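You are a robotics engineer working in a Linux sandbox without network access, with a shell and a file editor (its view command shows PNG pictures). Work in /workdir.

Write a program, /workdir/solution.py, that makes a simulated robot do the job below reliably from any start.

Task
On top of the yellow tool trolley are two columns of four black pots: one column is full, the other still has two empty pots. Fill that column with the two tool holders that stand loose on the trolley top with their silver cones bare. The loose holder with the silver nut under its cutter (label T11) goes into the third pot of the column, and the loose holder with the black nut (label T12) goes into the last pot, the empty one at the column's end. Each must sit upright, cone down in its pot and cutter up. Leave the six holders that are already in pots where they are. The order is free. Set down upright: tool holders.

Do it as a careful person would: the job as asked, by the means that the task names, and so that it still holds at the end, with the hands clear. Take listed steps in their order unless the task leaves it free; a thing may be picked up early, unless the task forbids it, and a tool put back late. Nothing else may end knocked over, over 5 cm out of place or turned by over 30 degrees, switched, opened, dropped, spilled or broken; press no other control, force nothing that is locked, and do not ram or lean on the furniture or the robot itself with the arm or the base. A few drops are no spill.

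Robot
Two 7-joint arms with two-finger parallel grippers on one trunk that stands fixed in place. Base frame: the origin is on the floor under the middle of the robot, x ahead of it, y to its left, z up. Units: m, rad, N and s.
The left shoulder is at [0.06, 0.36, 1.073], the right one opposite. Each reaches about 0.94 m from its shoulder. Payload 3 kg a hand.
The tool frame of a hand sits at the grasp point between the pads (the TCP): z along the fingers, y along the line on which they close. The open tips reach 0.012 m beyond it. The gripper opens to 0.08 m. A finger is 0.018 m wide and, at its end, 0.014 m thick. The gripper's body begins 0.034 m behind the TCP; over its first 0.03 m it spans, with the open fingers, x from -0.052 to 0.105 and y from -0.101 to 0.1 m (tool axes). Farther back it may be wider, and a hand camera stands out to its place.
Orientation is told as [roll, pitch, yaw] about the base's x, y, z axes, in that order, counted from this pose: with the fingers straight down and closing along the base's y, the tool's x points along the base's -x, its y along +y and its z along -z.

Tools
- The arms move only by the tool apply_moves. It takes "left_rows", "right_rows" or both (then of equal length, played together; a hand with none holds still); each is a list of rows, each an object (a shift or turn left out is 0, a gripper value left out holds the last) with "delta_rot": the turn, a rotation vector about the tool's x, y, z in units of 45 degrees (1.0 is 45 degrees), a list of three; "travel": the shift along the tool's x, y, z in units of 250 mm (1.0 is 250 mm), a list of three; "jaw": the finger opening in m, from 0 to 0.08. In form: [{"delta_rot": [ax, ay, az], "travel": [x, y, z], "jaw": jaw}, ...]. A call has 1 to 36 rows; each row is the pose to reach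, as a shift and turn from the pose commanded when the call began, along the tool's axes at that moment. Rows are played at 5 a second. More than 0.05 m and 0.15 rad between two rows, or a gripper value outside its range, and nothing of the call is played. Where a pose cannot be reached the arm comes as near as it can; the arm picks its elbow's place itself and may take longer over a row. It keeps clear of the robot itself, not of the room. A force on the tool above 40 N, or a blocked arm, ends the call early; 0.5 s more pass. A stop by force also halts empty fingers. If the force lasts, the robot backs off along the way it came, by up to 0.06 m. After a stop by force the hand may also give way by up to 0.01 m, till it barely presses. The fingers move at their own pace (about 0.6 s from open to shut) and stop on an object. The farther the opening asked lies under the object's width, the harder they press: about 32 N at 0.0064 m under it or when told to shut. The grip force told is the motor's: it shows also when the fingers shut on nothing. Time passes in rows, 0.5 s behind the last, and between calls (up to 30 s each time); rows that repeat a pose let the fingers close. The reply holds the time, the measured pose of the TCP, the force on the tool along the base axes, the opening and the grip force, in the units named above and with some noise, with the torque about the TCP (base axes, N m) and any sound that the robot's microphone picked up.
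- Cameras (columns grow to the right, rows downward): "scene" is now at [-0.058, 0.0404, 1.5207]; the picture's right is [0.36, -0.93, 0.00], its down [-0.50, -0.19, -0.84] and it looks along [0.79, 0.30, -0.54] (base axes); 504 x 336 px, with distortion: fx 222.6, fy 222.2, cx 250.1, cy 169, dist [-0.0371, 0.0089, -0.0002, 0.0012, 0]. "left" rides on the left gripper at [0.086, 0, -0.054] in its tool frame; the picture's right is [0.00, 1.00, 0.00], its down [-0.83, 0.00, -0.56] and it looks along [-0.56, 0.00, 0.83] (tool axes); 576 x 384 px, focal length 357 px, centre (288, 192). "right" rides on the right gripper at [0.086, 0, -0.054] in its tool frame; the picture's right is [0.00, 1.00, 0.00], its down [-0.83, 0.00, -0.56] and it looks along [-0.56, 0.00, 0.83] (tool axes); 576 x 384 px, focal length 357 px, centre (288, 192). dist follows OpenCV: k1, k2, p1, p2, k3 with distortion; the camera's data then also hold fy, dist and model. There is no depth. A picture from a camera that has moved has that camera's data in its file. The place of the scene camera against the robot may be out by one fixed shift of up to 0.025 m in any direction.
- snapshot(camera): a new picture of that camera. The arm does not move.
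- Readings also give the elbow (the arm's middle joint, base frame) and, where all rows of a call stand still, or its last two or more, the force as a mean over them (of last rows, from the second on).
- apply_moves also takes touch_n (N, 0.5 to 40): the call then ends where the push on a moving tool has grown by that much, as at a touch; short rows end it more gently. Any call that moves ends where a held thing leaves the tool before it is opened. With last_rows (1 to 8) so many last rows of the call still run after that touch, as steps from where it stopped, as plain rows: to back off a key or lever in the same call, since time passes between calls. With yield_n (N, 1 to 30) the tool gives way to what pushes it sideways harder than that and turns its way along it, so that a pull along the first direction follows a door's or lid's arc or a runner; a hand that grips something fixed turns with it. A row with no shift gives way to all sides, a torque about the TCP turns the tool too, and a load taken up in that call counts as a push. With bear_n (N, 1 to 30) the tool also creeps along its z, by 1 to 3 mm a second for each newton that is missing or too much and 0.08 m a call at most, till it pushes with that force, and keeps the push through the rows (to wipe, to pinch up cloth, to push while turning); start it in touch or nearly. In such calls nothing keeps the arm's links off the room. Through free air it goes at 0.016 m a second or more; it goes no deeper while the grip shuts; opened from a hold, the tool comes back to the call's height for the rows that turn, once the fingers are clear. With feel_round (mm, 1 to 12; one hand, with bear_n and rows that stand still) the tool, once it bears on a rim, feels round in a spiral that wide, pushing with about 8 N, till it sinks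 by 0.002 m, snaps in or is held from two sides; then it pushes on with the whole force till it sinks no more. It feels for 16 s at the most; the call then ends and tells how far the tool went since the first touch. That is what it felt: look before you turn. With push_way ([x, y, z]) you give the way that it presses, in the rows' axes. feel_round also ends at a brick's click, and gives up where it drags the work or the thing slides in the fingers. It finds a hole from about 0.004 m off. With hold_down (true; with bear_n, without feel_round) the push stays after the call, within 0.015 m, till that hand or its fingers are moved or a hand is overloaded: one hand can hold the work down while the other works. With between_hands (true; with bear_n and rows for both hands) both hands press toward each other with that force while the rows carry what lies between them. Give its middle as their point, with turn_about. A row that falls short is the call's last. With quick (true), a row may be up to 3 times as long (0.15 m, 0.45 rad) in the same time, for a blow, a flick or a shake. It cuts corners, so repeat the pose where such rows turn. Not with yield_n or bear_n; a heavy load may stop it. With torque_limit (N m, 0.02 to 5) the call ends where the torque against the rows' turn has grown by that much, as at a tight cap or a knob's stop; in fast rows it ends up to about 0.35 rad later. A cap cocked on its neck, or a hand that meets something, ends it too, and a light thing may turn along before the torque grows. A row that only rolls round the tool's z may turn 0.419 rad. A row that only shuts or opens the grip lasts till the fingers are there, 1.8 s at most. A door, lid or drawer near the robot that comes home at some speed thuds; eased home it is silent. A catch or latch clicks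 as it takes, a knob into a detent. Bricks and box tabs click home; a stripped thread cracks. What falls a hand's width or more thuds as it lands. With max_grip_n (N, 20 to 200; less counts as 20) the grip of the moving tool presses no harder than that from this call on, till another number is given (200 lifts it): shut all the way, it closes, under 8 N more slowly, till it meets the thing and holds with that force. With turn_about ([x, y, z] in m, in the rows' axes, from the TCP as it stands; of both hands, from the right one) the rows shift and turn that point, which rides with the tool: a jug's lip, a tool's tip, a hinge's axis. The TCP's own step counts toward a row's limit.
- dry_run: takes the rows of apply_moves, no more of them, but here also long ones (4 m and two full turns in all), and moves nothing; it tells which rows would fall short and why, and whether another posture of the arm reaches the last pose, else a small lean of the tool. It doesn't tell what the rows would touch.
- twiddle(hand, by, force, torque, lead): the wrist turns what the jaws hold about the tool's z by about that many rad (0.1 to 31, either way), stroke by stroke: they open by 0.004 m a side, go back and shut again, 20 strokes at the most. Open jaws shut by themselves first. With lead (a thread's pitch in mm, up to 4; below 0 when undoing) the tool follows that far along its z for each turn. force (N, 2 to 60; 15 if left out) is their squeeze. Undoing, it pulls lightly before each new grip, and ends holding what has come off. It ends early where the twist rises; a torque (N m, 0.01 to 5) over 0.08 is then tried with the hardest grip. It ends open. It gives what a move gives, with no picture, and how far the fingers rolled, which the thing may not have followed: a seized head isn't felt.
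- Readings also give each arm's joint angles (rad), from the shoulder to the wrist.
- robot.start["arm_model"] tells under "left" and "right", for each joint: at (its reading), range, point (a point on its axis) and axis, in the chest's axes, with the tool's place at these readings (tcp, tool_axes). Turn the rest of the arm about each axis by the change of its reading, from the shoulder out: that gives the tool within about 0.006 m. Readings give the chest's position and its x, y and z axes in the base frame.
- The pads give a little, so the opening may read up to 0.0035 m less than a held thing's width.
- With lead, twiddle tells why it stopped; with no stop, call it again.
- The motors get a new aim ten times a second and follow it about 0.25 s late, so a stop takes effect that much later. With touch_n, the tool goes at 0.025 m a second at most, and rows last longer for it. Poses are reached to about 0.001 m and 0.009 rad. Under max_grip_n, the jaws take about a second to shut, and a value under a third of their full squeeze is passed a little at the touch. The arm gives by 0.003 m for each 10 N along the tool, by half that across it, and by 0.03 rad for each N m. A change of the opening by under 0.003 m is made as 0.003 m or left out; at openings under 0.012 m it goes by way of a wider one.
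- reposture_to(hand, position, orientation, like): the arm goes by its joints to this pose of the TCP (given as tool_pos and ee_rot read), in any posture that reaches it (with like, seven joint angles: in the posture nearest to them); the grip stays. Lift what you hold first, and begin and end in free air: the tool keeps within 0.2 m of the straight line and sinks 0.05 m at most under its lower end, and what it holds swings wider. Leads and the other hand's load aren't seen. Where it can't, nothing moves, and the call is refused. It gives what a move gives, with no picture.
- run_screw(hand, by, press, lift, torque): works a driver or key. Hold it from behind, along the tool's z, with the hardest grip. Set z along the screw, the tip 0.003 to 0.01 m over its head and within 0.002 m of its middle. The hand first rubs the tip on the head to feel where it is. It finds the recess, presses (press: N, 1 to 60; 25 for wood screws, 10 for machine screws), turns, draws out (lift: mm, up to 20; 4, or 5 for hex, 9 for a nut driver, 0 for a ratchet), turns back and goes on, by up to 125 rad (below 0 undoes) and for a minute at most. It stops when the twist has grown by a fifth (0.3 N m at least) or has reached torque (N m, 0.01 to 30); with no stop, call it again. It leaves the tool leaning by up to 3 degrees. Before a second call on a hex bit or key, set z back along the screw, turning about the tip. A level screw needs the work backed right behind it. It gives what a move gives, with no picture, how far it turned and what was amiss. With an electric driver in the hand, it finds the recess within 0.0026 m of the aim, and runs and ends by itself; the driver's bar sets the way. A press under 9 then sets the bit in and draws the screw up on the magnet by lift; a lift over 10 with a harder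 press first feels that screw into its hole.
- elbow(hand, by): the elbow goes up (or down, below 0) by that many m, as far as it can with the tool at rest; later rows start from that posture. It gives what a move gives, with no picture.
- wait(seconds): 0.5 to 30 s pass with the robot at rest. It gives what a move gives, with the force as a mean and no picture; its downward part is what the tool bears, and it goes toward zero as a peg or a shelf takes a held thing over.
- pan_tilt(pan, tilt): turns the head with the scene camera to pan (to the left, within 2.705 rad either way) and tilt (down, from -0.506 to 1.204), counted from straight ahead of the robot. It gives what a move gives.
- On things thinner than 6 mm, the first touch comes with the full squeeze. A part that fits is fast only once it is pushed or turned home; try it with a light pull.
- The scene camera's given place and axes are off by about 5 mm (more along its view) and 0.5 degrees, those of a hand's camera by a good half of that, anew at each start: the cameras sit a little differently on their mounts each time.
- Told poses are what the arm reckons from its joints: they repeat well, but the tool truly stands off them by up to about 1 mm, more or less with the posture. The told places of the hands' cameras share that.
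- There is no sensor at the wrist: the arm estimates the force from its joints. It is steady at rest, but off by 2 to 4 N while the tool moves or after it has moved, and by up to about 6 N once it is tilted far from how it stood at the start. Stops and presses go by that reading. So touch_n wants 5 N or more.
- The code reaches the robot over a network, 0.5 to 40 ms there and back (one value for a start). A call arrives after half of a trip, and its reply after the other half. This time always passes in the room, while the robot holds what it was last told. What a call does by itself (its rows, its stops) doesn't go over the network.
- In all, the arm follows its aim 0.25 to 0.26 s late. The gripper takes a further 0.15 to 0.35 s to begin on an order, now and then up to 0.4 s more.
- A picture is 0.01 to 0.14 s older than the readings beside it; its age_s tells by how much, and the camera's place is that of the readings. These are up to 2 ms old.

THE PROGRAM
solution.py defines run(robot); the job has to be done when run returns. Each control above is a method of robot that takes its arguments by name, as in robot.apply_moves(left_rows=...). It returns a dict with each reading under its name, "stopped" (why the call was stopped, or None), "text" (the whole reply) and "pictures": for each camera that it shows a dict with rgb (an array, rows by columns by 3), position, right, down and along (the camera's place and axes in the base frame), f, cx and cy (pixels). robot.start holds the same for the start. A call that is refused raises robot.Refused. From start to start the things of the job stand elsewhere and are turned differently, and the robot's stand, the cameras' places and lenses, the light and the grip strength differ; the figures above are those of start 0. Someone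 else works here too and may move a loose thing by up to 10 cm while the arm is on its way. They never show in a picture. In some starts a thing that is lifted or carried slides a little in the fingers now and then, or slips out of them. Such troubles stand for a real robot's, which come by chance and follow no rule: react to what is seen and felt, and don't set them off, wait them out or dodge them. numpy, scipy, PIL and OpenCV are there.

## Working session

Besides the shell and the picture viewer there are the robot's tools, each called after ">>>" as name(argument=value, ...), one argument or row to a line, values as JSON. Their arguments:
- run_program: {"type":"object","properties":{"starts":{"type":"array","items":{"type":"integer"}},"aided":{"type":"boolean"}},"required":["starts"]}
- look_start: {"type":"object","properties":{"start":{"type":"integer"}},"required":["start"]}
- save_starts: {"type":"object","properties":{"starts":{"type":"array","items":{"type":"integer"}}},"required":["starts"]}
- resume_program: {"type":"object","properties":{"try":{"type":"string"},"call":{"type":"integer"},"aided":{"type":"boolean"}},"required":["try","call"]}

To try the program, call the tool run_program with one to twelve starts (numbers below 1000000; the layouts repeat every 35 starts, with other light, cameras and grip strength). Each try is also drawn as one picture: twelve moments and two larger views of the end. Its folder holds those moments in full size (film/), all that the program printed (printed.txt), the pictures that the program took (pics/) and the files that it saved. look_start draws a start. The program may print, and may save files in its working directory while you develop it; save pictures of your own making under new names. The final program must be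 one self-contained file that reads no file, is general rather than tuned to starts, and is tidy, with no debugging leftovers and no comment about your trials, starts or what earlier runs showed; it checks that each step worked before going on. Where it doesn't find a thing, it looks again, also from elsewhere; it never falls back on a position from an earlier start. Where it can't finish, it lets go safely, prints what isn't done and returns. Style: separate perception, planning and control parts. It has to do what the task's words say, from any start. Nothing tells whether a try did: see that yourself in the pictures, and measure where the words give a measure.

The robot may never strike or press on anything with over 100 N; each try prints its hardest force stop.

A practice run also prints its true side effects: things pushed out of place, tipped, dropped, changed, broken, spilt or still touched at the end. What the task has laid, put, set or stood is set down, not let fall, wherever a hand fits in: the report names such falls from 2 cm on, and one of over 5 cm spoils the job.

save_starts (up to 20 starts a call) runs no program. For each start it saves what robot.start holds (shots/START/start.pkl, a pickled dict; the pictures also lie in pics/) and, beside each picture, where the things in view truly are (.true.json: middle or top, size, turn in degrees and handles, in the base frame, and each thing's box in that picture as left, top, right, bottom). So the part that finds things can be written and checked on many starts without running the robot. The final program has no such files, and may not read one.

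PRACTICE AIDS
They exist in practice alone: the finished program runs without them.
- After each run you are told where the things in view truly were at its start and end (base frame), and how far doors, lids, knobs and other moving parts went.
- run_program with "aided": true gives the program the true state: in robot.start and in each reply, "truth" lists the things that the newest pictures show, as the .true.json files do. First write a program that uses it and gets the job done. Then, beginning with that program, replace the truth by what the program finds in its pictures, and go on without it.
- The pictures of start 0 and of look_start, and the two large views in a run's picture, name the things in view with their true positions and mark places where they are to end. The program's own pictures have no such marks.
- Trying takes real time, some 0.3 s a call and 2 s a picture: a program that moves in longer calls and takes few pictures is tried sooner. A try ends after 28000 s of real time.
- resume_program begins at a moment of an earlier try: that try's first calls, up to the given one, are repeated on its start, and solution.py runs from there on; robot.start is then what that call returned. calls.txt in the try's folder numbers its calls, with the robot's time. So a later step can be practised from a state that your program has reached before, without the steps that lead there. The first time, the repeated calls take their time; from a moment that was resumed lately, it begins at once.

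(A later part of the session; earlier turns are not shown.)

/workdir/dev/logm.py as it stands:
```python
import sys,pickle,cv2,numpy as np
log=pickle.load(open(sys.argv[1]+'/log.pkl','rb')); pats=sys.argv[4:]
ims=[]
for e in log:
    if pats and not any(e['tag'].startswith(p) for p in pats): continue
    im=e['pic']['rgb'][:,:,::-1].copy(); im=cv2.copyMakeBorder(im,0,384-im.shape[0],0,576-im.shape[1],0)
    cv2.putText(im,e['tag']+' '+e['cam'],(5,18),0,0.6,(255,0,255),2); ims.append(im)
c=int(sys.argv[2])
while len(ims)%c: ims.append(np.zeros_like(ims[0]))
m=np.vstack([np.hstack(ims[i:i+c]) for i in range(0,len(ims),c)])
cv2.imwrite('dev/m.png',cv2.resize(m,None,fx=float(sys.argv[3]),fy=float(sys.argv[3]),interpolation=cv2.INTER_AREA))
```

```bash
cd /workdir && cut -c1-260 runs/007_start4/say.txt | head -150
```

```text
#1 1.6 apply_moves left  [0.452, 0.3123, 1.12] [0.0, 0.0, 0.002] F [0.1, -0.4, -0.6] M [0.12, -0.14, 0.03] w 0.08 0.0 q [0.033, -0.506, 0.077, 2.447, 0.04, 1.201, 0.087]  
#2 3.1 reposture_to left  [0.38, 0.5, 1.2199] [0.0, 0.0, 0.002] F [-0.2, 0.0, -1.2] M [0.1, -0.22, -0.09] w 0.08 0.1 q [-0.414, -0.658, 0.0, 2.304, 0.0, 1.496, -0.41]  
#3 4.9 apply_moves right  [0.4668, -0.1682, 1.1203] [0.0, -0.001, 0.0] F [-0.7, 2.6, 0.2] M [-0.3, -0.1, -0.03] w 0.08 0.1 q [0.354, -0.332, 0.077, 2.297, 0.028, 1.175, 0.417]  
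#4 7.0 reposture_to right  [0.38, -0.5002, 1.2198] [0.002, 0.0, 0.0] F [0.4, 0.3, -1.0] M [0.04, -0.02, 0.07] w 0.08 0.0 q [-0.415, -0.658, 0.002, 2.304, 0.002, 1.496, -0.415]  
#5 8.1 pan_tilt right  [0.38, -0.5002, 1.2198] [0.0, 0.0, 0.002] F [0.3, 0.3, -1.1] M [0.04, -0.04, 0.06] w 0.08 0.0 q [-0.415, -0.658, 0.002, 2.304, 0.002, 1.496, -0.415]  
#6 snap scene spot_trolley [([0.95, 0.173, 0.858], 0.158, 0), ([0.705, 0.053, 0.863], 0.167, 0)]
#7 11.6 apply_moves left  [0.6722, 0.2839, 1.2234] [0.002, 0.215, -0.827] F [0.2, 0.0, -1.6] M [0.05, 0.06, -0.07] w 0.08 0.0 q [-0.063, 0.354, 0.314, 1.189, -0.232, 1.791, -0.614]  
#8 snap left take_views [([0.95, 0.173, 0.858], 0.158, 0), ([0.705, 0.053, 0.863], 0.167, 0), ([0.758, 0.388, 0.868], 0.167, 0), ([0.857, 0.289, 0.863], 0.158, 0), ([0.836, 0.465, 0.863], 0.158, 0)]
#9 14.4 apply_moves left  [0.6421, 0.1577, 1.2228] [-0.002, 0.213, 0.368] F [0.5, 0.3, -0.8] M [0.08, 0.21, -0.08] w 0.08 0.0 q [0.101, 0.344, 0.246, 1.201, 0.058, 1.768, 0.716]  
#10 snap left take_views [([0.95, 0.173, 0.858], 0.158, 0), ([0.705, 0.053, 0.863], 0.167, 0), ([0.857, 0.289, 0.863], 0.158, 0), ([0.758, 0.388, 0.868], 0.167, 0)]
#11 17.1 reposture_to left  [0.3799, 0.5002, 1.2197] [-0.001, 0.002, 0.004] F [0.1, -0.1, -0.6] M [0.16, 0.06, 0.12] w 0.08 0.0 q [-0.414, -0.656, 0.0, 2.302, 0.002, 1.497, -0.41]  
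#12 21.6 apply_moves right  [0.5333, 0.1816, 1.1756] [0.0, -0.065, 0.08] F [0.8, 0.7, -1.4] M [-0.09, -0.01, -0.07] w 0.08 0.0 q [0.403, 0.684, 0.82, 0.993, -0.536, 1.597, 0.981]  
#13 snap right take_views [([0.95, 0.173, 0.858], 0.158, 0), ([0.705, 0.053, 0.863], 0.167, 0), ([0.758, 0.388, 0.868], 0.167, 0)]
#14 24.6 apply_moves right  [0.6882, -0.01, 1.176] [0.0, -0.07, 1.281] F [-0.1, 1.6, -1.0] M [-0.19, -0.04, 0.1] w 0.08 0.0 q [-0.045, 0.742, 0.991, 0.998, -0.567, 1.6, -0.539]  
#15 snap right take_views [([0.95, 0.173, 0.858], 0.158, 0), ([0.705, 0.053, 0.863], 0.167, 0)]
#16 27.8 reposture_to right  [0.3799, -0.5001, 1.2201] [0.0, -0.003, -0.002] F [0.8, 0.2, 0.9] M [0.08, 0.05, 0.05] w 0.08 0.1 q [-0.424, -0.66, 0.007, 2.306, 0.005, 1.492, -0.417]  
stand 0.91   -> [0.705 0.055 0.775] [0. 0. 1.] 0.99
stand 0.5   -> [0.95  0.175 0.775] [0. 0. 1.] 0.99
nut [0.705 0.055 0.775] 0.232408544421196
nut [0.95  0.175 0.775] 0.5820557872454325
survey 4 {'T12': Body(kind='T12', foot=array([0.7052, 0.0546, 0.7752]), axis=array([0., 0., 1.]), seated=False), 'T11': Body(kind='T11', foot=array([0.9504, 0.1748, 0.7752]), axis=array([0., 0., 1.]), seated=False)} [array([0.779 , 0.2124, 0.7802]), array([0.7
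transfer T11 left 0.012741289441350185 0.019158886414651913 Grip(tilt=0.7504915783575618, height=0.121, drawback=0.002) 0.1308996938995747
#17 34.7 reposture_to left  [0.6905, 0.1874, 1.1155] [0.0, -0.433, 0.129] F [-1.0, -0.9, -0.5] M [0.06, -0.21, -0.01] w 0.08 0.0 q [0.45, 0.106, -0.161, 1.95, -0.243, 0.703, 0.579]  
room 0.018488364695543397 [ 0.45   0.106 -0.161  1.95  -0.243  0.703  0.579] [ 0.3147  1.2955 -0.2286  0.7122 -0.2008  0.4605  0.6101]
#18 36.5 apply_moves left  [0.8063, 0.1566, 0.9896] [0.0, -0.438, 0.129] F [0.1, -0.4, -0.6] M [0.03, -0.22, -0.02] w 0.08 0.0 q [0.398, 0.602, -0.138, 1.555, -0.178, 0.595, 0.557]  
#19 snap left close_in [([0.95, 0.173, 0.858], 0.158, 0), ([0.705, 0.053, 0.863], 0.167, 0), ([0.857, 0.289, 0.863], 0.158, 0), ([0.758, 0.388, 0.868], 0.167, 0), ([0.836, 0.465, 0.863], 0.158, 0)]
confirm True [('T12', 0.0, 0.0), ('T11', 1.0, 47.0)]
#20 38.4 apply_moves left  [0.9029, 0.1685, 0.9522] [0.0, -0.752, 0.135] F [0.0, -0.4, 0.1] M [0.0, -0.19, 0.08] w 0.08 0.0 q [0.424, 0.934, -0.29, 1.243, -0.274, 0.307, 0.7]  
#21 snap left close_in [([0.95, 0.173, 0.858], 0.158, 0), ([0.705, 0.053, 0.863], 0.167, 0), ([0.857, 0.289, 0.863], 0.158, 0), ([0.758, 0.388, 0.868], 0.167, 0), ([0.836, 0.465, 0.863], 0.158, 0)]
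confirm True [('T12', 0.0, 0.0), ('T11', 0.97, 70.0)]
#22 40.2 apply_moves left  [0.9501, 0.174, 0.8996] [0.0, -0.75, 0.134] F [-0.4, -1.1, -0.4] M [0.18, -0.22, 0.09] w 0.08 0.1 q [0.316, 1.283, -0.223, 0.726, -0.215, 0.461, 0.62]  
#23 snap left close_in [([0.95, 0.173, 0.858], 0.158, 0), ([0.705, 0.053, 0.863], 0.167, 0), ([0.857, 0.289, 0.863], 0.158, 0), ([0.758, 0.388, 0.868], 0.167, 0), ([0.836, 0.465, 0.863], 0.158, 0)]
confirm True [('T12', 0.0, 0.0), ('T11', 0.99, 75.0)]
#24 42.4 apply_moves left  [0.9502, 0.1735, 0.8999] [0.003, -0.752, 0.131] F [0.5, -1.5, -0.4] M [0.19, -0.15, 0.09] w 0.047 44.0 q [0.316, 1.285, -0.225, 0.723, -0.215, 0.463, 0.621]  
#25 44.1 apply_moves left  [0.9495, 0.1741, 0.9931] [0.0, -0.749, 0.131] F [-0.9, -0.8, 0.6] M [0.14, -0.35, 0.01] w 0.0 33.8 q [0.319, 1.114, -0.201, 0.796, -0.204, 0.553, 0.562] stopped in row 6 (left hand): the held thing left the tool; the commanded pose i
#26 snap left bring [([0.961, 0.242, 0.811], 0.158, 88), ([0.705, 0.053, 0.863], 0.167, 0), ([0.857, 0.289, 0.863], 0.158, 0), ([0.758, 0.388, 0.868], 0.167, 0), ([0.836, 0.465, 0.863], 0.158, 0)]
#27 46.0 apply_moves left  [0.9496, 0.1741, 0.993] [0.002, -0.749, 0.131] F [-0.8, 0.0, 0.3] M [0.12, -0.39, -0.03] w 0.0796 0.0 q [0.319, 1.114, -0.201, 0.798, -0.204, 0.553, 0.562]  
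#28 47.4 apply_moves left  [0.9497, 0.1743, 1.0388] [0.002, -0.749, 0.131] F [-1.5, -1.5, -0.3] M [0.18, -0.25, 0.09] w 0.0796 0.0 q [0.314, 1.075, -0.188, 0.749, -0.192, 0.637, 0.529]  
#29 49.3 apply_moves left  [0.8319, 0.1987, 1.1192] [0.0, -0.749, 0.133] F [0.1, -1.1, 0.1] M [0.15, -0.2, 0.18] w 0.0796 0.2 q [0.459, 0.457, -0.288, 1.6, -0.326, 0.415, 0.632]  
#30 52.0 reposture_to left  [0.3796, 0.4998, 1.22] [0.004, -0.001, -0.002] F [0.2, 1.1, -0.8] M [-0.04, 0.03, -0.1] w 0.0796 0.1 q [-0.412, -0.661, 0.0, 2.306, -0.003, 1.494, -0.414]  
Looking again, since the holder slipped.
#31 54.9 apply_moves left  [0.6984, 0.2997, 1.2229] [-0.002, 0.213, -0.796] F [0.9, -0.1, -1.5] M [0.13, 0.02, -0.1] w 0.0796 0.1 q [-0.044, 0.476, 0.29, 1.002, -0.255, 1.857, -0.62]  
#32 snap left take_views [([1.037, 0.288, 0.811], 0.158, 90), ([0.705, 0.053, 0.863], 0.167, 0), ([0.758, 0.388, 0.868], 0.167, 0), ([0.857, 0.289, 0.863], 0.158, 0), ([0.836, 0.465, 0.863], 0.158, 0)]
#33 57.7 apply_moves left  [0.672, 0.1713, 1.222] [0.0, 0.213, 0.401] F [0.7, -0.4, -0.7] M [0.11, 0.14, 0.13] w 0.0796 0.0 q [0.117, 0.463, 0.209, 1.021, 0.049, 1.829, 0.721]  
#34 snap left take_views [([1.037, 0.288, 0.811], 0.158, 90), ([0.705, 0.053, 0.863], 0.167, 0), ([0.857, 0.289, 0.863], 0.158, 0), ([0.758, 0.388, 0.868], 0.167, 0)]
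#35 60.5 reposture_to left  [0.3796, 0.5001, 1.2202] [-0.002, -0.001, 0.002] F [-1.2, 0.4, -1.9] M [0.14, -0.25, -0.04] w 0.0796 0.1 q [-0.414, -0.658, 0.0, 2.304, 0.002, 1.494, -0.412]  
#36 64.8 apply_moves right  [0.575, 0.1368, 1.175] [-0.002, -0.066, 0.377] F [-0.7, 1.7, 0.0] M [-0.09, -0.23, 0.03] w 0.08 0.1 q [0.325, 0.618, 0.733, 1.07, -0.436, 1.531, 0.576]  
#37 snap right take_views [([1.037, 0.288, 0.811], 0.158, 90), ([0.705, 0.053, 0.863], 0.167, 0), ([0.758, 0.388, 0.868], 0.167, 0), ([0.857, 0.289, 0.863], 0.158, 0)]
#38 66.8 apply_moves right  [0.6559, 0.0347, 1.1748] [0.004, -0.068, 0.977] F [0.0, 2.3, -0.4] M [-0.28, -0.04, 0.09] w 0.08 0.0 q [0.066, 0.648, 0.843, 1.077, -0.452, 1.529, -0.194]  
#39 snap right take_views [([1.037, 0.288, 0.811], 0.158, 90), ([0.705, 0.053, 0.863], 0.167, 0)]
#40 69.8 reposture_to right  [0.3795, -0.5005, 1.2197] [-0.002, 0.0, -0.002] F [0.5, 2.6, -0.2] M [-0.19, 0.04, -0.06] w 0.08 0.0 q [-0.414, -0.658, 0.0, 2.304, -0.002, 1.496, -0.41]  
stand 0.88   -> [0.705 0.055 0.78 ] [0. 0. 1.] 0.99
stand 0.34   -> [0.973 0.259 0.78 ] [0. 0. 1.] 0.22
stand 0.13   -> [1.06  0.394 0.78 ] [0. 0. 1.] 0.08
stand 0.13   -> [1.088 0.369 0.78 ] [0. 0. 1.] 0.07
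stand 0.09   -> [1.089 0.187 0.78 ] [0. 0. 1.] 0.36
lying 1.85   -> [1.107 0.248 0.817] [-0.92  0.38 -0.1 ] 0.28
lying 1.83   -> [1.097 0.264 0.822] [-0.97  0.2  -0.13] 0.28
lying 1.75   -> [1.01  0.377 0.821] [ 0.06 -0.98 -0.18] 0.31
lying 1.73   -> [1.064 0.362 0.817] [-0.34 -0.93 -0.11] 0.26
lying 1.62   -> [0.991 0.372 0.822] [ 0.35 -0.92 -0.18] 0.34
lying 1.58   -> [1.08  0.223 0.816] [-0.52  0.85 -0.06] 0.71
lying 1.57   -> [1.094 0.274 0.823] [-0.99  0.05 -0.11] 0.31
lying 1.57   -> [1.07  0.215 0.821] [-0.48  0.86 -0.15] 0.4
lying 1.53   -> [1.112 0.273 0.818] [-0.99  0.12 -0.08] 0.23
lying 1.51   -> [1.075 0.327 0.825] [-0.88 -0.46 -0.12] 0.36
lying 1.49   -> [1.046 0.356 0.823] [-0.51 -0.86 -0.11] 0.28
lying 1.49   -> [1.1   0.31  0.813] [-0.98 -0.17 -0.12] 0.35
lying 1.48   -> [1.062 0.342 0.825] [-0.73 -0.66 -0.17] 0.36
lying 1.48   -> [1.05  0.204 0.809] [-0.35  0.94 -0.08] 0.31
lying 1.44   -> [0.93  0.275 0.823] [ 0.97  0.17 -0.19] 0.15
lying 1.38   -> [0.58  0.148 0.823] [ 0.26  0.95 -0.16] 0.19
lying 1.32   -> [0.603 0.145 0.825] [-0.04  0.98 -0.17] 0.2
lying 1.32   -> [0.658 0.228 0.826] [ 0.22  0.96 -0.18] 0.27
lying 1.32   -> [0.993 0.348 0.82 ] [ 0.52 -0.83 -0.2 ] 0.4
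lying 1.31   -> [0.625 0.316 0.825] [-0.26 -0.95 -0.17] 0.27
lying 1.31   -> [0.567 0.159 0.823] [ 0.42  0.89 -0.17] 0.16
lying 1.3   -> [0.969 0.222 0.822] [ 0.69  0.71 -0.11] 0.17
lying 1.3   -> [1.072 0.368 0.822] [-0.39 -0.9  -0.21] 0.26
lying 1.29   -> [0.541 0.167 0.823] [ 0.68  0.71 -0.15] 0.23
nut [0.705 0.055 0.78 ] 0.25543356587489446
nut [1.08  0.223 0.816] 0.5207210262616475
survey 4 {'T12': Body(kind='T12', foot=array([0.7054, 0.0548, 0.7801]), axis=array([0., 0., 1.]), seated=False), 'T11': Body(kind='T11', foot=array([1.0798, 0.2239, 0.8097]), axis=array([-0.5287,  0.8488,  0.0066]), seated=False)} [array([0.7792, 0.2126, 0.785
transfer T12 left 0.023746246520983835 0.030499999999999833 Grip(tilt=0.8726646259971648, height=0.118, drawback=0.0) 0.6544984694978736
#41 82.1 reposture_to left  [0.4934, 0.0372, 1.1204] [0.002, -0.436, 0.651] F [-1.7, -0.9, 0.0] M [0.33, -0.17, -0.1] w 0.0796 0.0 q [2.347, 0.7, -1.81, 2.103, 0.314, 1.066, 1.052]  
room 0.03774169577912406 [ 2.347  0.7   -1.81   2.103  0.314  1.066  1.052] [ 1.5342  1.2494 -1.1863  1.7571  0.4019  0.5403  1.1994]
#42 83.9 apply_moves left  [0.5904, -0.0331, 0.9947] [-0.003, -0.438, 0.656] F [-0.9, 0.4, 1.0] M [0.03, -0.22, -0.01] w 0.0796 0.0 q [1.742, 0.822, -1.227, 1.803, 0.428, 0.918, 1.103]  
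#43 snap left close_in [([1.037, 0.288, 0.811], 0.158, 90), ([0.705, 0.053, 0.863], 0.167, 0), ([0.857, 0.289, 0.863], 0.158, 0)]
confirm True [('T12', 0.99, 80.0), ('T11', 0.85, 48.0)]
#44 86.1 apply_moves left  [0.6625, 0.0224, 0.9433] [0.0, -0.872, 0.661] F [-0.8, 0.4, -1.2] M [0.15, -0.4, 0.02] w 0.0796 0.1 q [1.688, 1.185, -1.265, 1.826, 0.363, 0.637, 1.229]  
#45 snap left close_in [([1.037, 0.288, 0.811], 0.158, 90), ([0.705, 0.053, 0.863], 0.167, 0), ([0.857, 0.289, 0.863], 0.158, 0), ([0.758, 0.388, 0.868], 0.167, 0)]
confirm True [('T12', 0.97, 64.0), ('T11', 0.0, 0.0)]
#46 88.1 apply_moves left  [0.7056, 0.0544, 0.8967] [0.003, -0.873, 0.649] F [0.2, 0.2, -1.4] M [0.06, -0.17, 0.03] w 0.0796 0.1 q [1.531, 1.243, -1.178, 1.758, 0.384, 0.536, 1.21]  
#47 snap left close_in [([1.037, 0.288, 0.811], 0.158, 90), ([0.705, 0.053, 0.863], 0.167, 0), ([0.857, 0.289, 0.863], 0.158, 0), ([0.758, 0.388, 0.868], 0.167, 0), ([0.836, 0.465, 0.863], 0.158, 0)]
confirm True [('T12', 0.82, 57.0), ('T11', 0.0, 0.0)]
#48 90.4 apply_moves left  [0.7056, 0.054, 0.897] [0.005, -0.875, 0.648] F [0.7, -0.7, -1.4] M [0.12, -0.15, 0.03] w 0.0478 44.1 q [1.531, 1.243, -1.18, 1.756, 0.384, 0.538, 1.21]  
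#49 91.9 apply_moves left  [0.7053, 0.0546, 0.988] [0.002, -0.871, 0.647] F [0.4, -0.6, -1.5] M [0.11, -0.16, -0.04] w 0.0 30.2 q [1.583, 1.115, -1.285, 1.772, 0.326, 0.625, 1.138] stopped in row 6 (left hand): the held thing left the tool; the commanded pose 
#50 snap left bring [([1.037, 0.288, 0.811], 0.158, 90), ([0.704, 0.055, 0.863], 0.167, 0), ([0.857, 0.289, 0.863], 0.158, 0), ([0.758, 0.388, 0.868], 0.167, 0)]
#51 93.7 apply_moves left  [0.7053, 0.0546, 0.9879] [0.002, -0.871, 0.647] F [0.3, -0.5, -1.3] M [0.1, -0.14, -0.03] w 0.08 0.1 q [1.583, 1.117, -1.286, 1.772, 0.326, 0.625, 1.14]  
#52 95.0 apply_moves left  [0.7051, 0.0547, 1.0394] [0.002, -0.871, 0.647] F [-1.2, -0.8, -1.1] M [0.09, -0.39, -0.15] w 0.08 0.1 q [1.606, 1.056, -1.346, 1.751, 0.291, 0.689, 1.105]  
#53 96.7 apply_moves left  [0.5962, 0.1062, 1.1196] [0.0, -0.871, 0.647] F [-1.3, -1.6, -0.5] M [0.38, -0.32, -0.01] w 0.08 0.2 q [2.063, 0.935, -1.688, 2.152, 0.225, 0.689, 1.031]  
#54 101.8 reposture_to left  [0.3798, 0.4998, 1.2198] [-0.002, -0.003, 0.002] F [0.3, -0.7, -0.5] M [0.33, -0.07, -0.11] w 0.08 0.1 q [-0.414, -0.66, 0.0, 2.306, 0.003, 1.492, -0.412]  
Looking again, since the holder slipped.
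#55 105.4 apply_moves left  [0.6978, 0.2981, 1.2206] [-0.002, 0.213, -0.798] F [-1.1, -0.7, -1.0] M [0.16, -0.14, -0.08] w 0.08 0.1 q [-0.047, 0.469, 0.293, 1.018, -0.253, 1.847, -0.618]  
#56 snap left take_views [([1.037, 0.288, 0.811], 0.158, 90), ([0.704, 0.055, 0.863], 0.167, 0), ([0.758, 0.388, 0.868], 0.167, 0), ([0.857, 0.289, 0.863], 0.158, 0), ([0.836, 0.465, 0.863], 0.158, 0)]
#57 109.1 apply_moves left  [0.6722, 0.1719, 1.2212] [0.005, 0.216, 0.403] F [1.3, 0.0, -1.0] M [0.06, 0.21, -0.08] w 0.08 0.1 q [0.117, 0.469, 0.211, 1.011, 0.044, 1.838, 0.723]  
#58 snap left take_views [([1.037, 0.288, 0.811], 0.158, 90), ([0.704, 0.055, 0.863], 0.167, 0), ([0.857, 0.289, 0.863], 0.158, 0), ([0.758, 0.388, 0.868], 0.167, 0)]
#59 112.0 reposture_to left  [0.3792, 0.5, 1.2197] [-0.002, 0.002, 0.002] F [0.3, -0.4, -0.6] M [0.2, 0.02, 0.18] w 0.08 0.1 q [-0.414, -0.658, 0.0, 2.304, 0.0, 1.497, -0.412]  
#60 116.3 apply_moves right  [0.574, 0.1372, 1.176] [0.0, -0.066, 0.377] F [-0.2, 0.2, 1.2] M [-0.11, -0.04, 0.04] w 0.08 0.0 q [0.33, 0.616, 0.726, 1.068, -0.429, 1.531, 0.574]  
#61 snap right take_views [([1.037, 0.288, 0.811], 0.158, 90), ([0.704, 0.055, 0.863], 0.167, 0), ([0.758, 0.388, 0.868], 0.167, 0)]
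#62 118.1 apply_moves right  [0.6561, 0.0348, 1.1749] [-0.002, -0.066, 0.977] F [1.5, 2.3, -0.7] M [-0.29, 0.08, -0.05] w 0.08 0.2 q [0.075, 0.642, 0.831, 1.077, -0.447, 1.529, -0.195]  
#63 snap right take_views [([1.037, 0.288, 0.811], 0.158, 90), ([0.704, 0.055, 0.863], 0.167, 0)]
#64 121.0 reposture_to right  [0.3798, -0.4998, 1.2193] [0.0, -0.002, 0.002] F [1.4, 2.0, -0.6] M [-0.19, 0.21, 0.14] w 0.08 0.2 q [-0.412, -0.66, 0.0, 2.307, 0.0, 1.492, -0.414]  
stand 0.92   -> [0.704 0.056 0.78 ] [0. 0. 1.] 1.0
stand 0.35   -> [0.974 0.258 0.78 ] [0. 0. 1.] 0.27
stand 0.15   -> [1.082 0.376 0.78 ] [0. 0. 1.] 0.14
stand 0.11   -> [1.039 0.419 0.78 ] [0. 0. 1.] 0.27
stand 0.1   -> [0.993 0.463 0.78 ] [0. 0. 1.] 0.14
lying 1.79   -> [1.097 0.266 0.822] [-0.98  0.17 -0.13] 0.3
lying 1.79   -> [1.11  0.25  0.816] [-0.92  0.38 -0.11] 0.32
lying 1.76   -> [1.014 0.375 0.818] [ 0.03 -0.99 -0.16] 0.35
lying 1.66   -> [1.059 0.365 0.816] [-0.26 -0.96 -0.12] 0.26
lying 1.63   -> [1.036 0.374 0.815] [-0.25 -0.96 -0.11] 0.32
lying 1.6   -> [1.117 0.281 0.814] [-1.    0.03 -0.06] 0.24
lying 1.6   -> [1.066 0.213 0.823] [-0.57  0.81 -0.13] 0.28
lying 1.59   -> [0.992 0.373 0.822] [ 0.36 -0.91 -0.2 ] 0.34
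lying 1.59   -> [1.093 0.275 0.825] [-0.99  0.02 -0.12] 0.3
lying 1.58   -> [1.082 0.223 0.816] [-0.53  0.84 -0.08] 0.64
lying 1.54   -> [1.07  0.214 0.821] [-0.49  0.86 -0.15] 0.38
lying 1.49   -> [1.047 0.351 0.826] [-0.55 -0.83 -0.11] 0.29
lying 1.49   -> [1.048 0.204 0.814] [-0.36  0.93 -0.08] 0.36
lying 1.47   -> [0.931 0.273 0.824] [ 0.96  0.21 -0.16] 0.16
lying 1.47   -> [1.077 0.325 0.824] [-0.89 -0.44 -0.13] 0.35
lying 1.47   -> [1.1   0.308 0.816] [-0.98 -0.14 -0.12] 0.27
lying 1.46   -> [1.071 0.346 0.813] [-0.76 -0.65 -0.04] 0.36
lying 1.38   -> [0.578 0.148 0.824] [ 0.28  0.95 -0.17] 0.09
lying 1.32   -> [0.593 0.146 0.824] [ 0.09  0.98 -0.16] 0.16
lying 1.32   -> [0.56  0.156 0.822] [ 0.46  0.87 -0.16] 0.2
lying 1.3   -> [0.539 0.17  0.821] [ 0.73  0.66 -0.16] 0.22
lying 1.3   -> [0.657 0.228 0.824] [ 0.24  0.96 -0.16] 0.24
lying 1.3   -> [0.988 0.368 0.809] [ 0.42 -0.9  -0.05] 0.46
lying 1.3   -> [1.074 0.367 0.822] [-0.42 -0.88 -0.22] 0.27
nut [0.704 0.056 0.78 ] 0.25445004800955456
nut [1.082 0.223 0.816] 0.5206939379374186
survey 4 {'T12': Body(kind='T12', foot=array([0.7039, 0.0564, 0.78  ]), axis=array([0., 0., 1.]), seated=False), 'T11': Body(kind='T11', foot=array([1.0793, 0.2233, 0.8104]), axis=array([-0.5258,  0.8506,  0.0019]), seated=False)} [array([0.779 , 0.2125, 0.785
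transfer T12 left 0.023759221410354397 0.030499999999999805 Grip(tilt=0.8726646259971648, height=0.118, drawback=0.0) 0.6544984694978736
#65 133.9 reposture_to left  [0.4922, 0.0394, 1.1196] [0.0, -0.438, 0.656] F [-0.2, -0.6, -1.1] M [0.21, -0.17, -0.02] w 0.08 0.2 q [2.351, 0.717, -1.819, 2.112, 0.33, 1.068, 1.044]  
room 0.03753994041726741 [ 2.351  0.717 -1.819  2.112  0.33   1.068  1.044] [ 1.5386  1.2473 -1.1868  1.7666  0.4036  0.5354  1.1972]
#66 135.7 apply_moves left  [0.5878, -0.0319, 0.9955] [0.004, -0.438, 0.654] F [-1.3, -0.1, -0.4] M [0.16, -0.25, -0.08] w 0.08 0.1 q [1.754, 0.829, -1.241, 1.808, 0.436, 0.927, 1.096]  
#67 snap left close_in [([1.037, 0.288, 0.811], 0.158, 90), ([0.704, 0.055, 0.863], 0.167, 0), ([0.857, 0.289, 0.863], 0.158, 0)]
```

View /workdir/runs/007_start4/film.png

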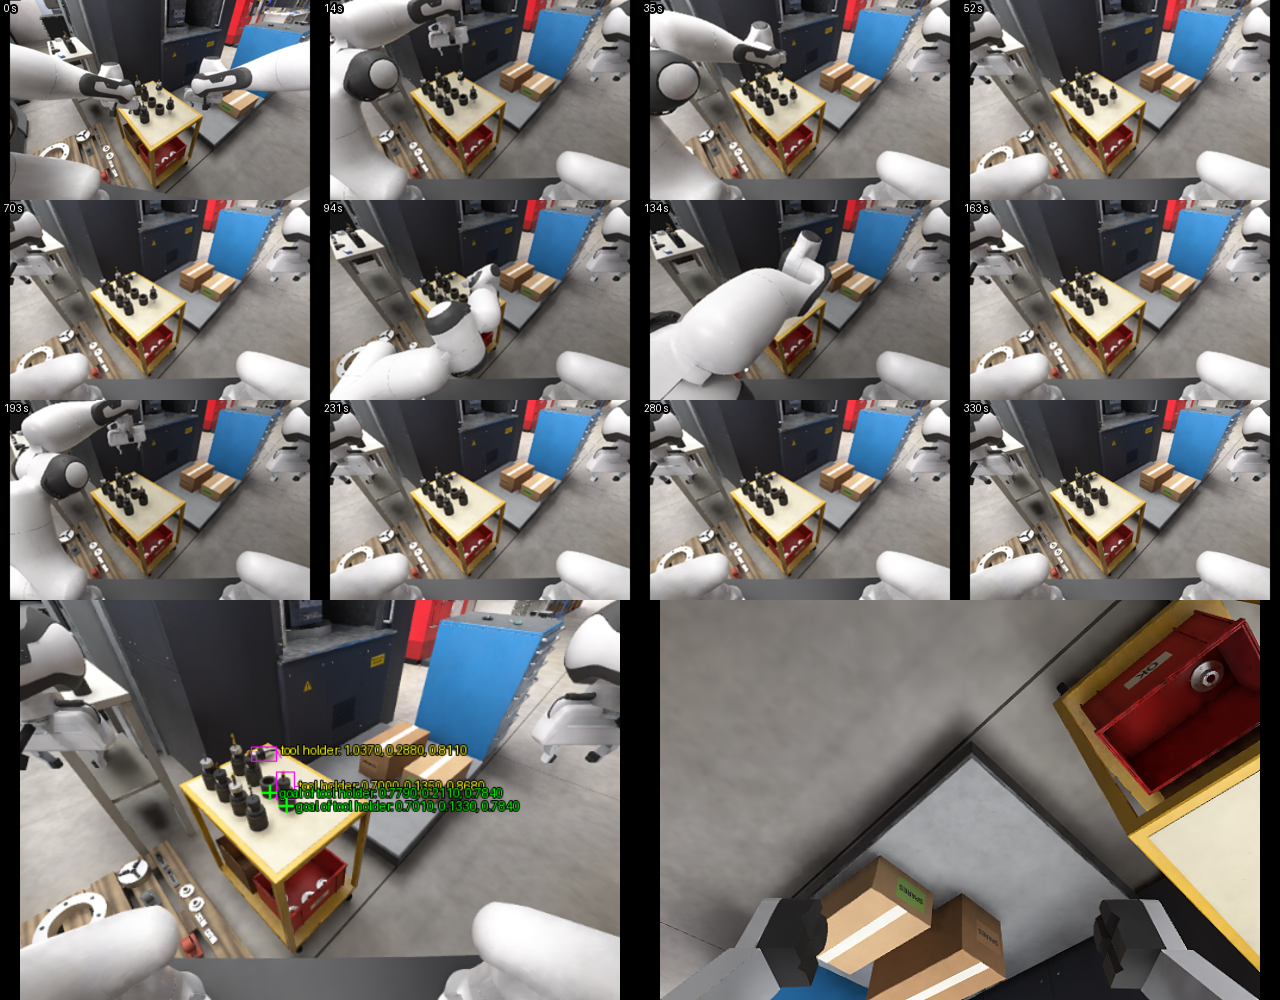

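```bash
cd /workdir && export OMP_NUM_THREADS=1
python3 dev/logm.py runs/007_start4 3 1 "close_in #23" "bring #26" "take_views #32" "take_views #34" "take_views #37" "take_views #39"; grep -n "stopped\|gap\|confirm\|transfer\|room" runs/007_start3/say.txt | cut -c1-250
```

```text
21:transfer T11 left 0.021167428728700224 0.02750000000000012 Grip(tilt=0.7504915783575618, height=0.121, drawback=0.002) 1.3089969389957472
23:room 0.026500737810385443 [ 1.44   0.709 -1.367  1.611  0.269  1.311  1.405] [ 0.9043  1.3002 -1.138   1.2253  0.3687  1.045   1.4392]
26:confirm True [('T12', 0.0, 0.0), ('T11', 0.99, 80.0)]
29:confirm True [('T12', 0.0, 0.0), ('T11', 0.95, 120.0)]
32:confirm True [('T12', 0.0, 0.0), ('T11', 0.99, 67.0)]
35:#25 44.1 apply_moves left  [0.8216, 0.2812, 1.0038] [0.002, -0.744, 1.313] F [-0.9, 1.0, -1.6] M [0.09, -0.05, -0.15] w 0.0012 0.0 q [0.902, 1.162, -1.182, 1.178, 0.297, 1.173, 1.384] stopped in row 7 (left hand): the held thing left the tool; the
57:transfer T11 left 0.021101416334463136 0.026561038448499514 Grip(tilt=0.7504915783575618, height=0.121, drawback=0.002) 0.7853981633974483
59:room 0.027272776728137722 [ 1.984  0.621 -1.794  2.119  0.291  0.939  0.862] [ 1.0127  1.1556 -1.0566  1.616   0.4721  0.4601  0.9031]
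62:confirm True [('T12', 0.0, 0.0), ('T11', 0.95, 63.0)]
65:confirm True [('T12', 0.0, 0.0), ('T11', 0.95, 98.0)]
68:confirm True [('T12', 0.0, 0.0), ('T11', 0.98, 88.0)]
76:#55 97.6 apply_moves left {'touch_n': 8.0} [0.6791, 0.3099, 0.9056] [0.009, -0.75, 1.304] F [-0.1, 1.8, -12.2] M [-0.28, -0.15, -0.15] w 0.0463 28.5 q [1.354, 1.152, -1.262, 1.963, 0.454, 0.771, 1.326] stopped in row 22 (left hand): the force on t
77:gap 0.000500780092867803
82:transfer T12 left 0.023228624646538718 0.030499999999999625 Grip(tilt=0.8726646259971648, height=0.118, drawback=0.0) 0.7853981633974483
84:room 0.06882463663893314 [ 2.482  0.761 -1.88   2.149  0.316  1.168  1.215] [ 1.7124  1.2266 -1.2322  1.9095  0.3787  0.6475  1.34  ]
87:confirm True [('T12', 1.0, 95.0), ('T11', 1.0, 14.0)]
90:confirm True [('T12', 1.0, 92.0), ('T11', 1.0, 26.0)]
93:confirm True [('T12', 1.0, 46.0), ('T11', 0.0, 0.0)]
102:#75 134.2 apply_moves left {'touch_n': 8.0} [0.6021, 0.2314, 0.9025] [-0.005, -0.875, 1.187] F [0.4, 0.2, -9.4] M [-0.23, 0.03, 0.02] w 0.0473 28.9 q [1.702, 1.166, -1.3, 2.189, 0.368, 0.707, 1.456] stopped in row 22 (left hand): the force on the
103:gap -0.00010025939607094525
```

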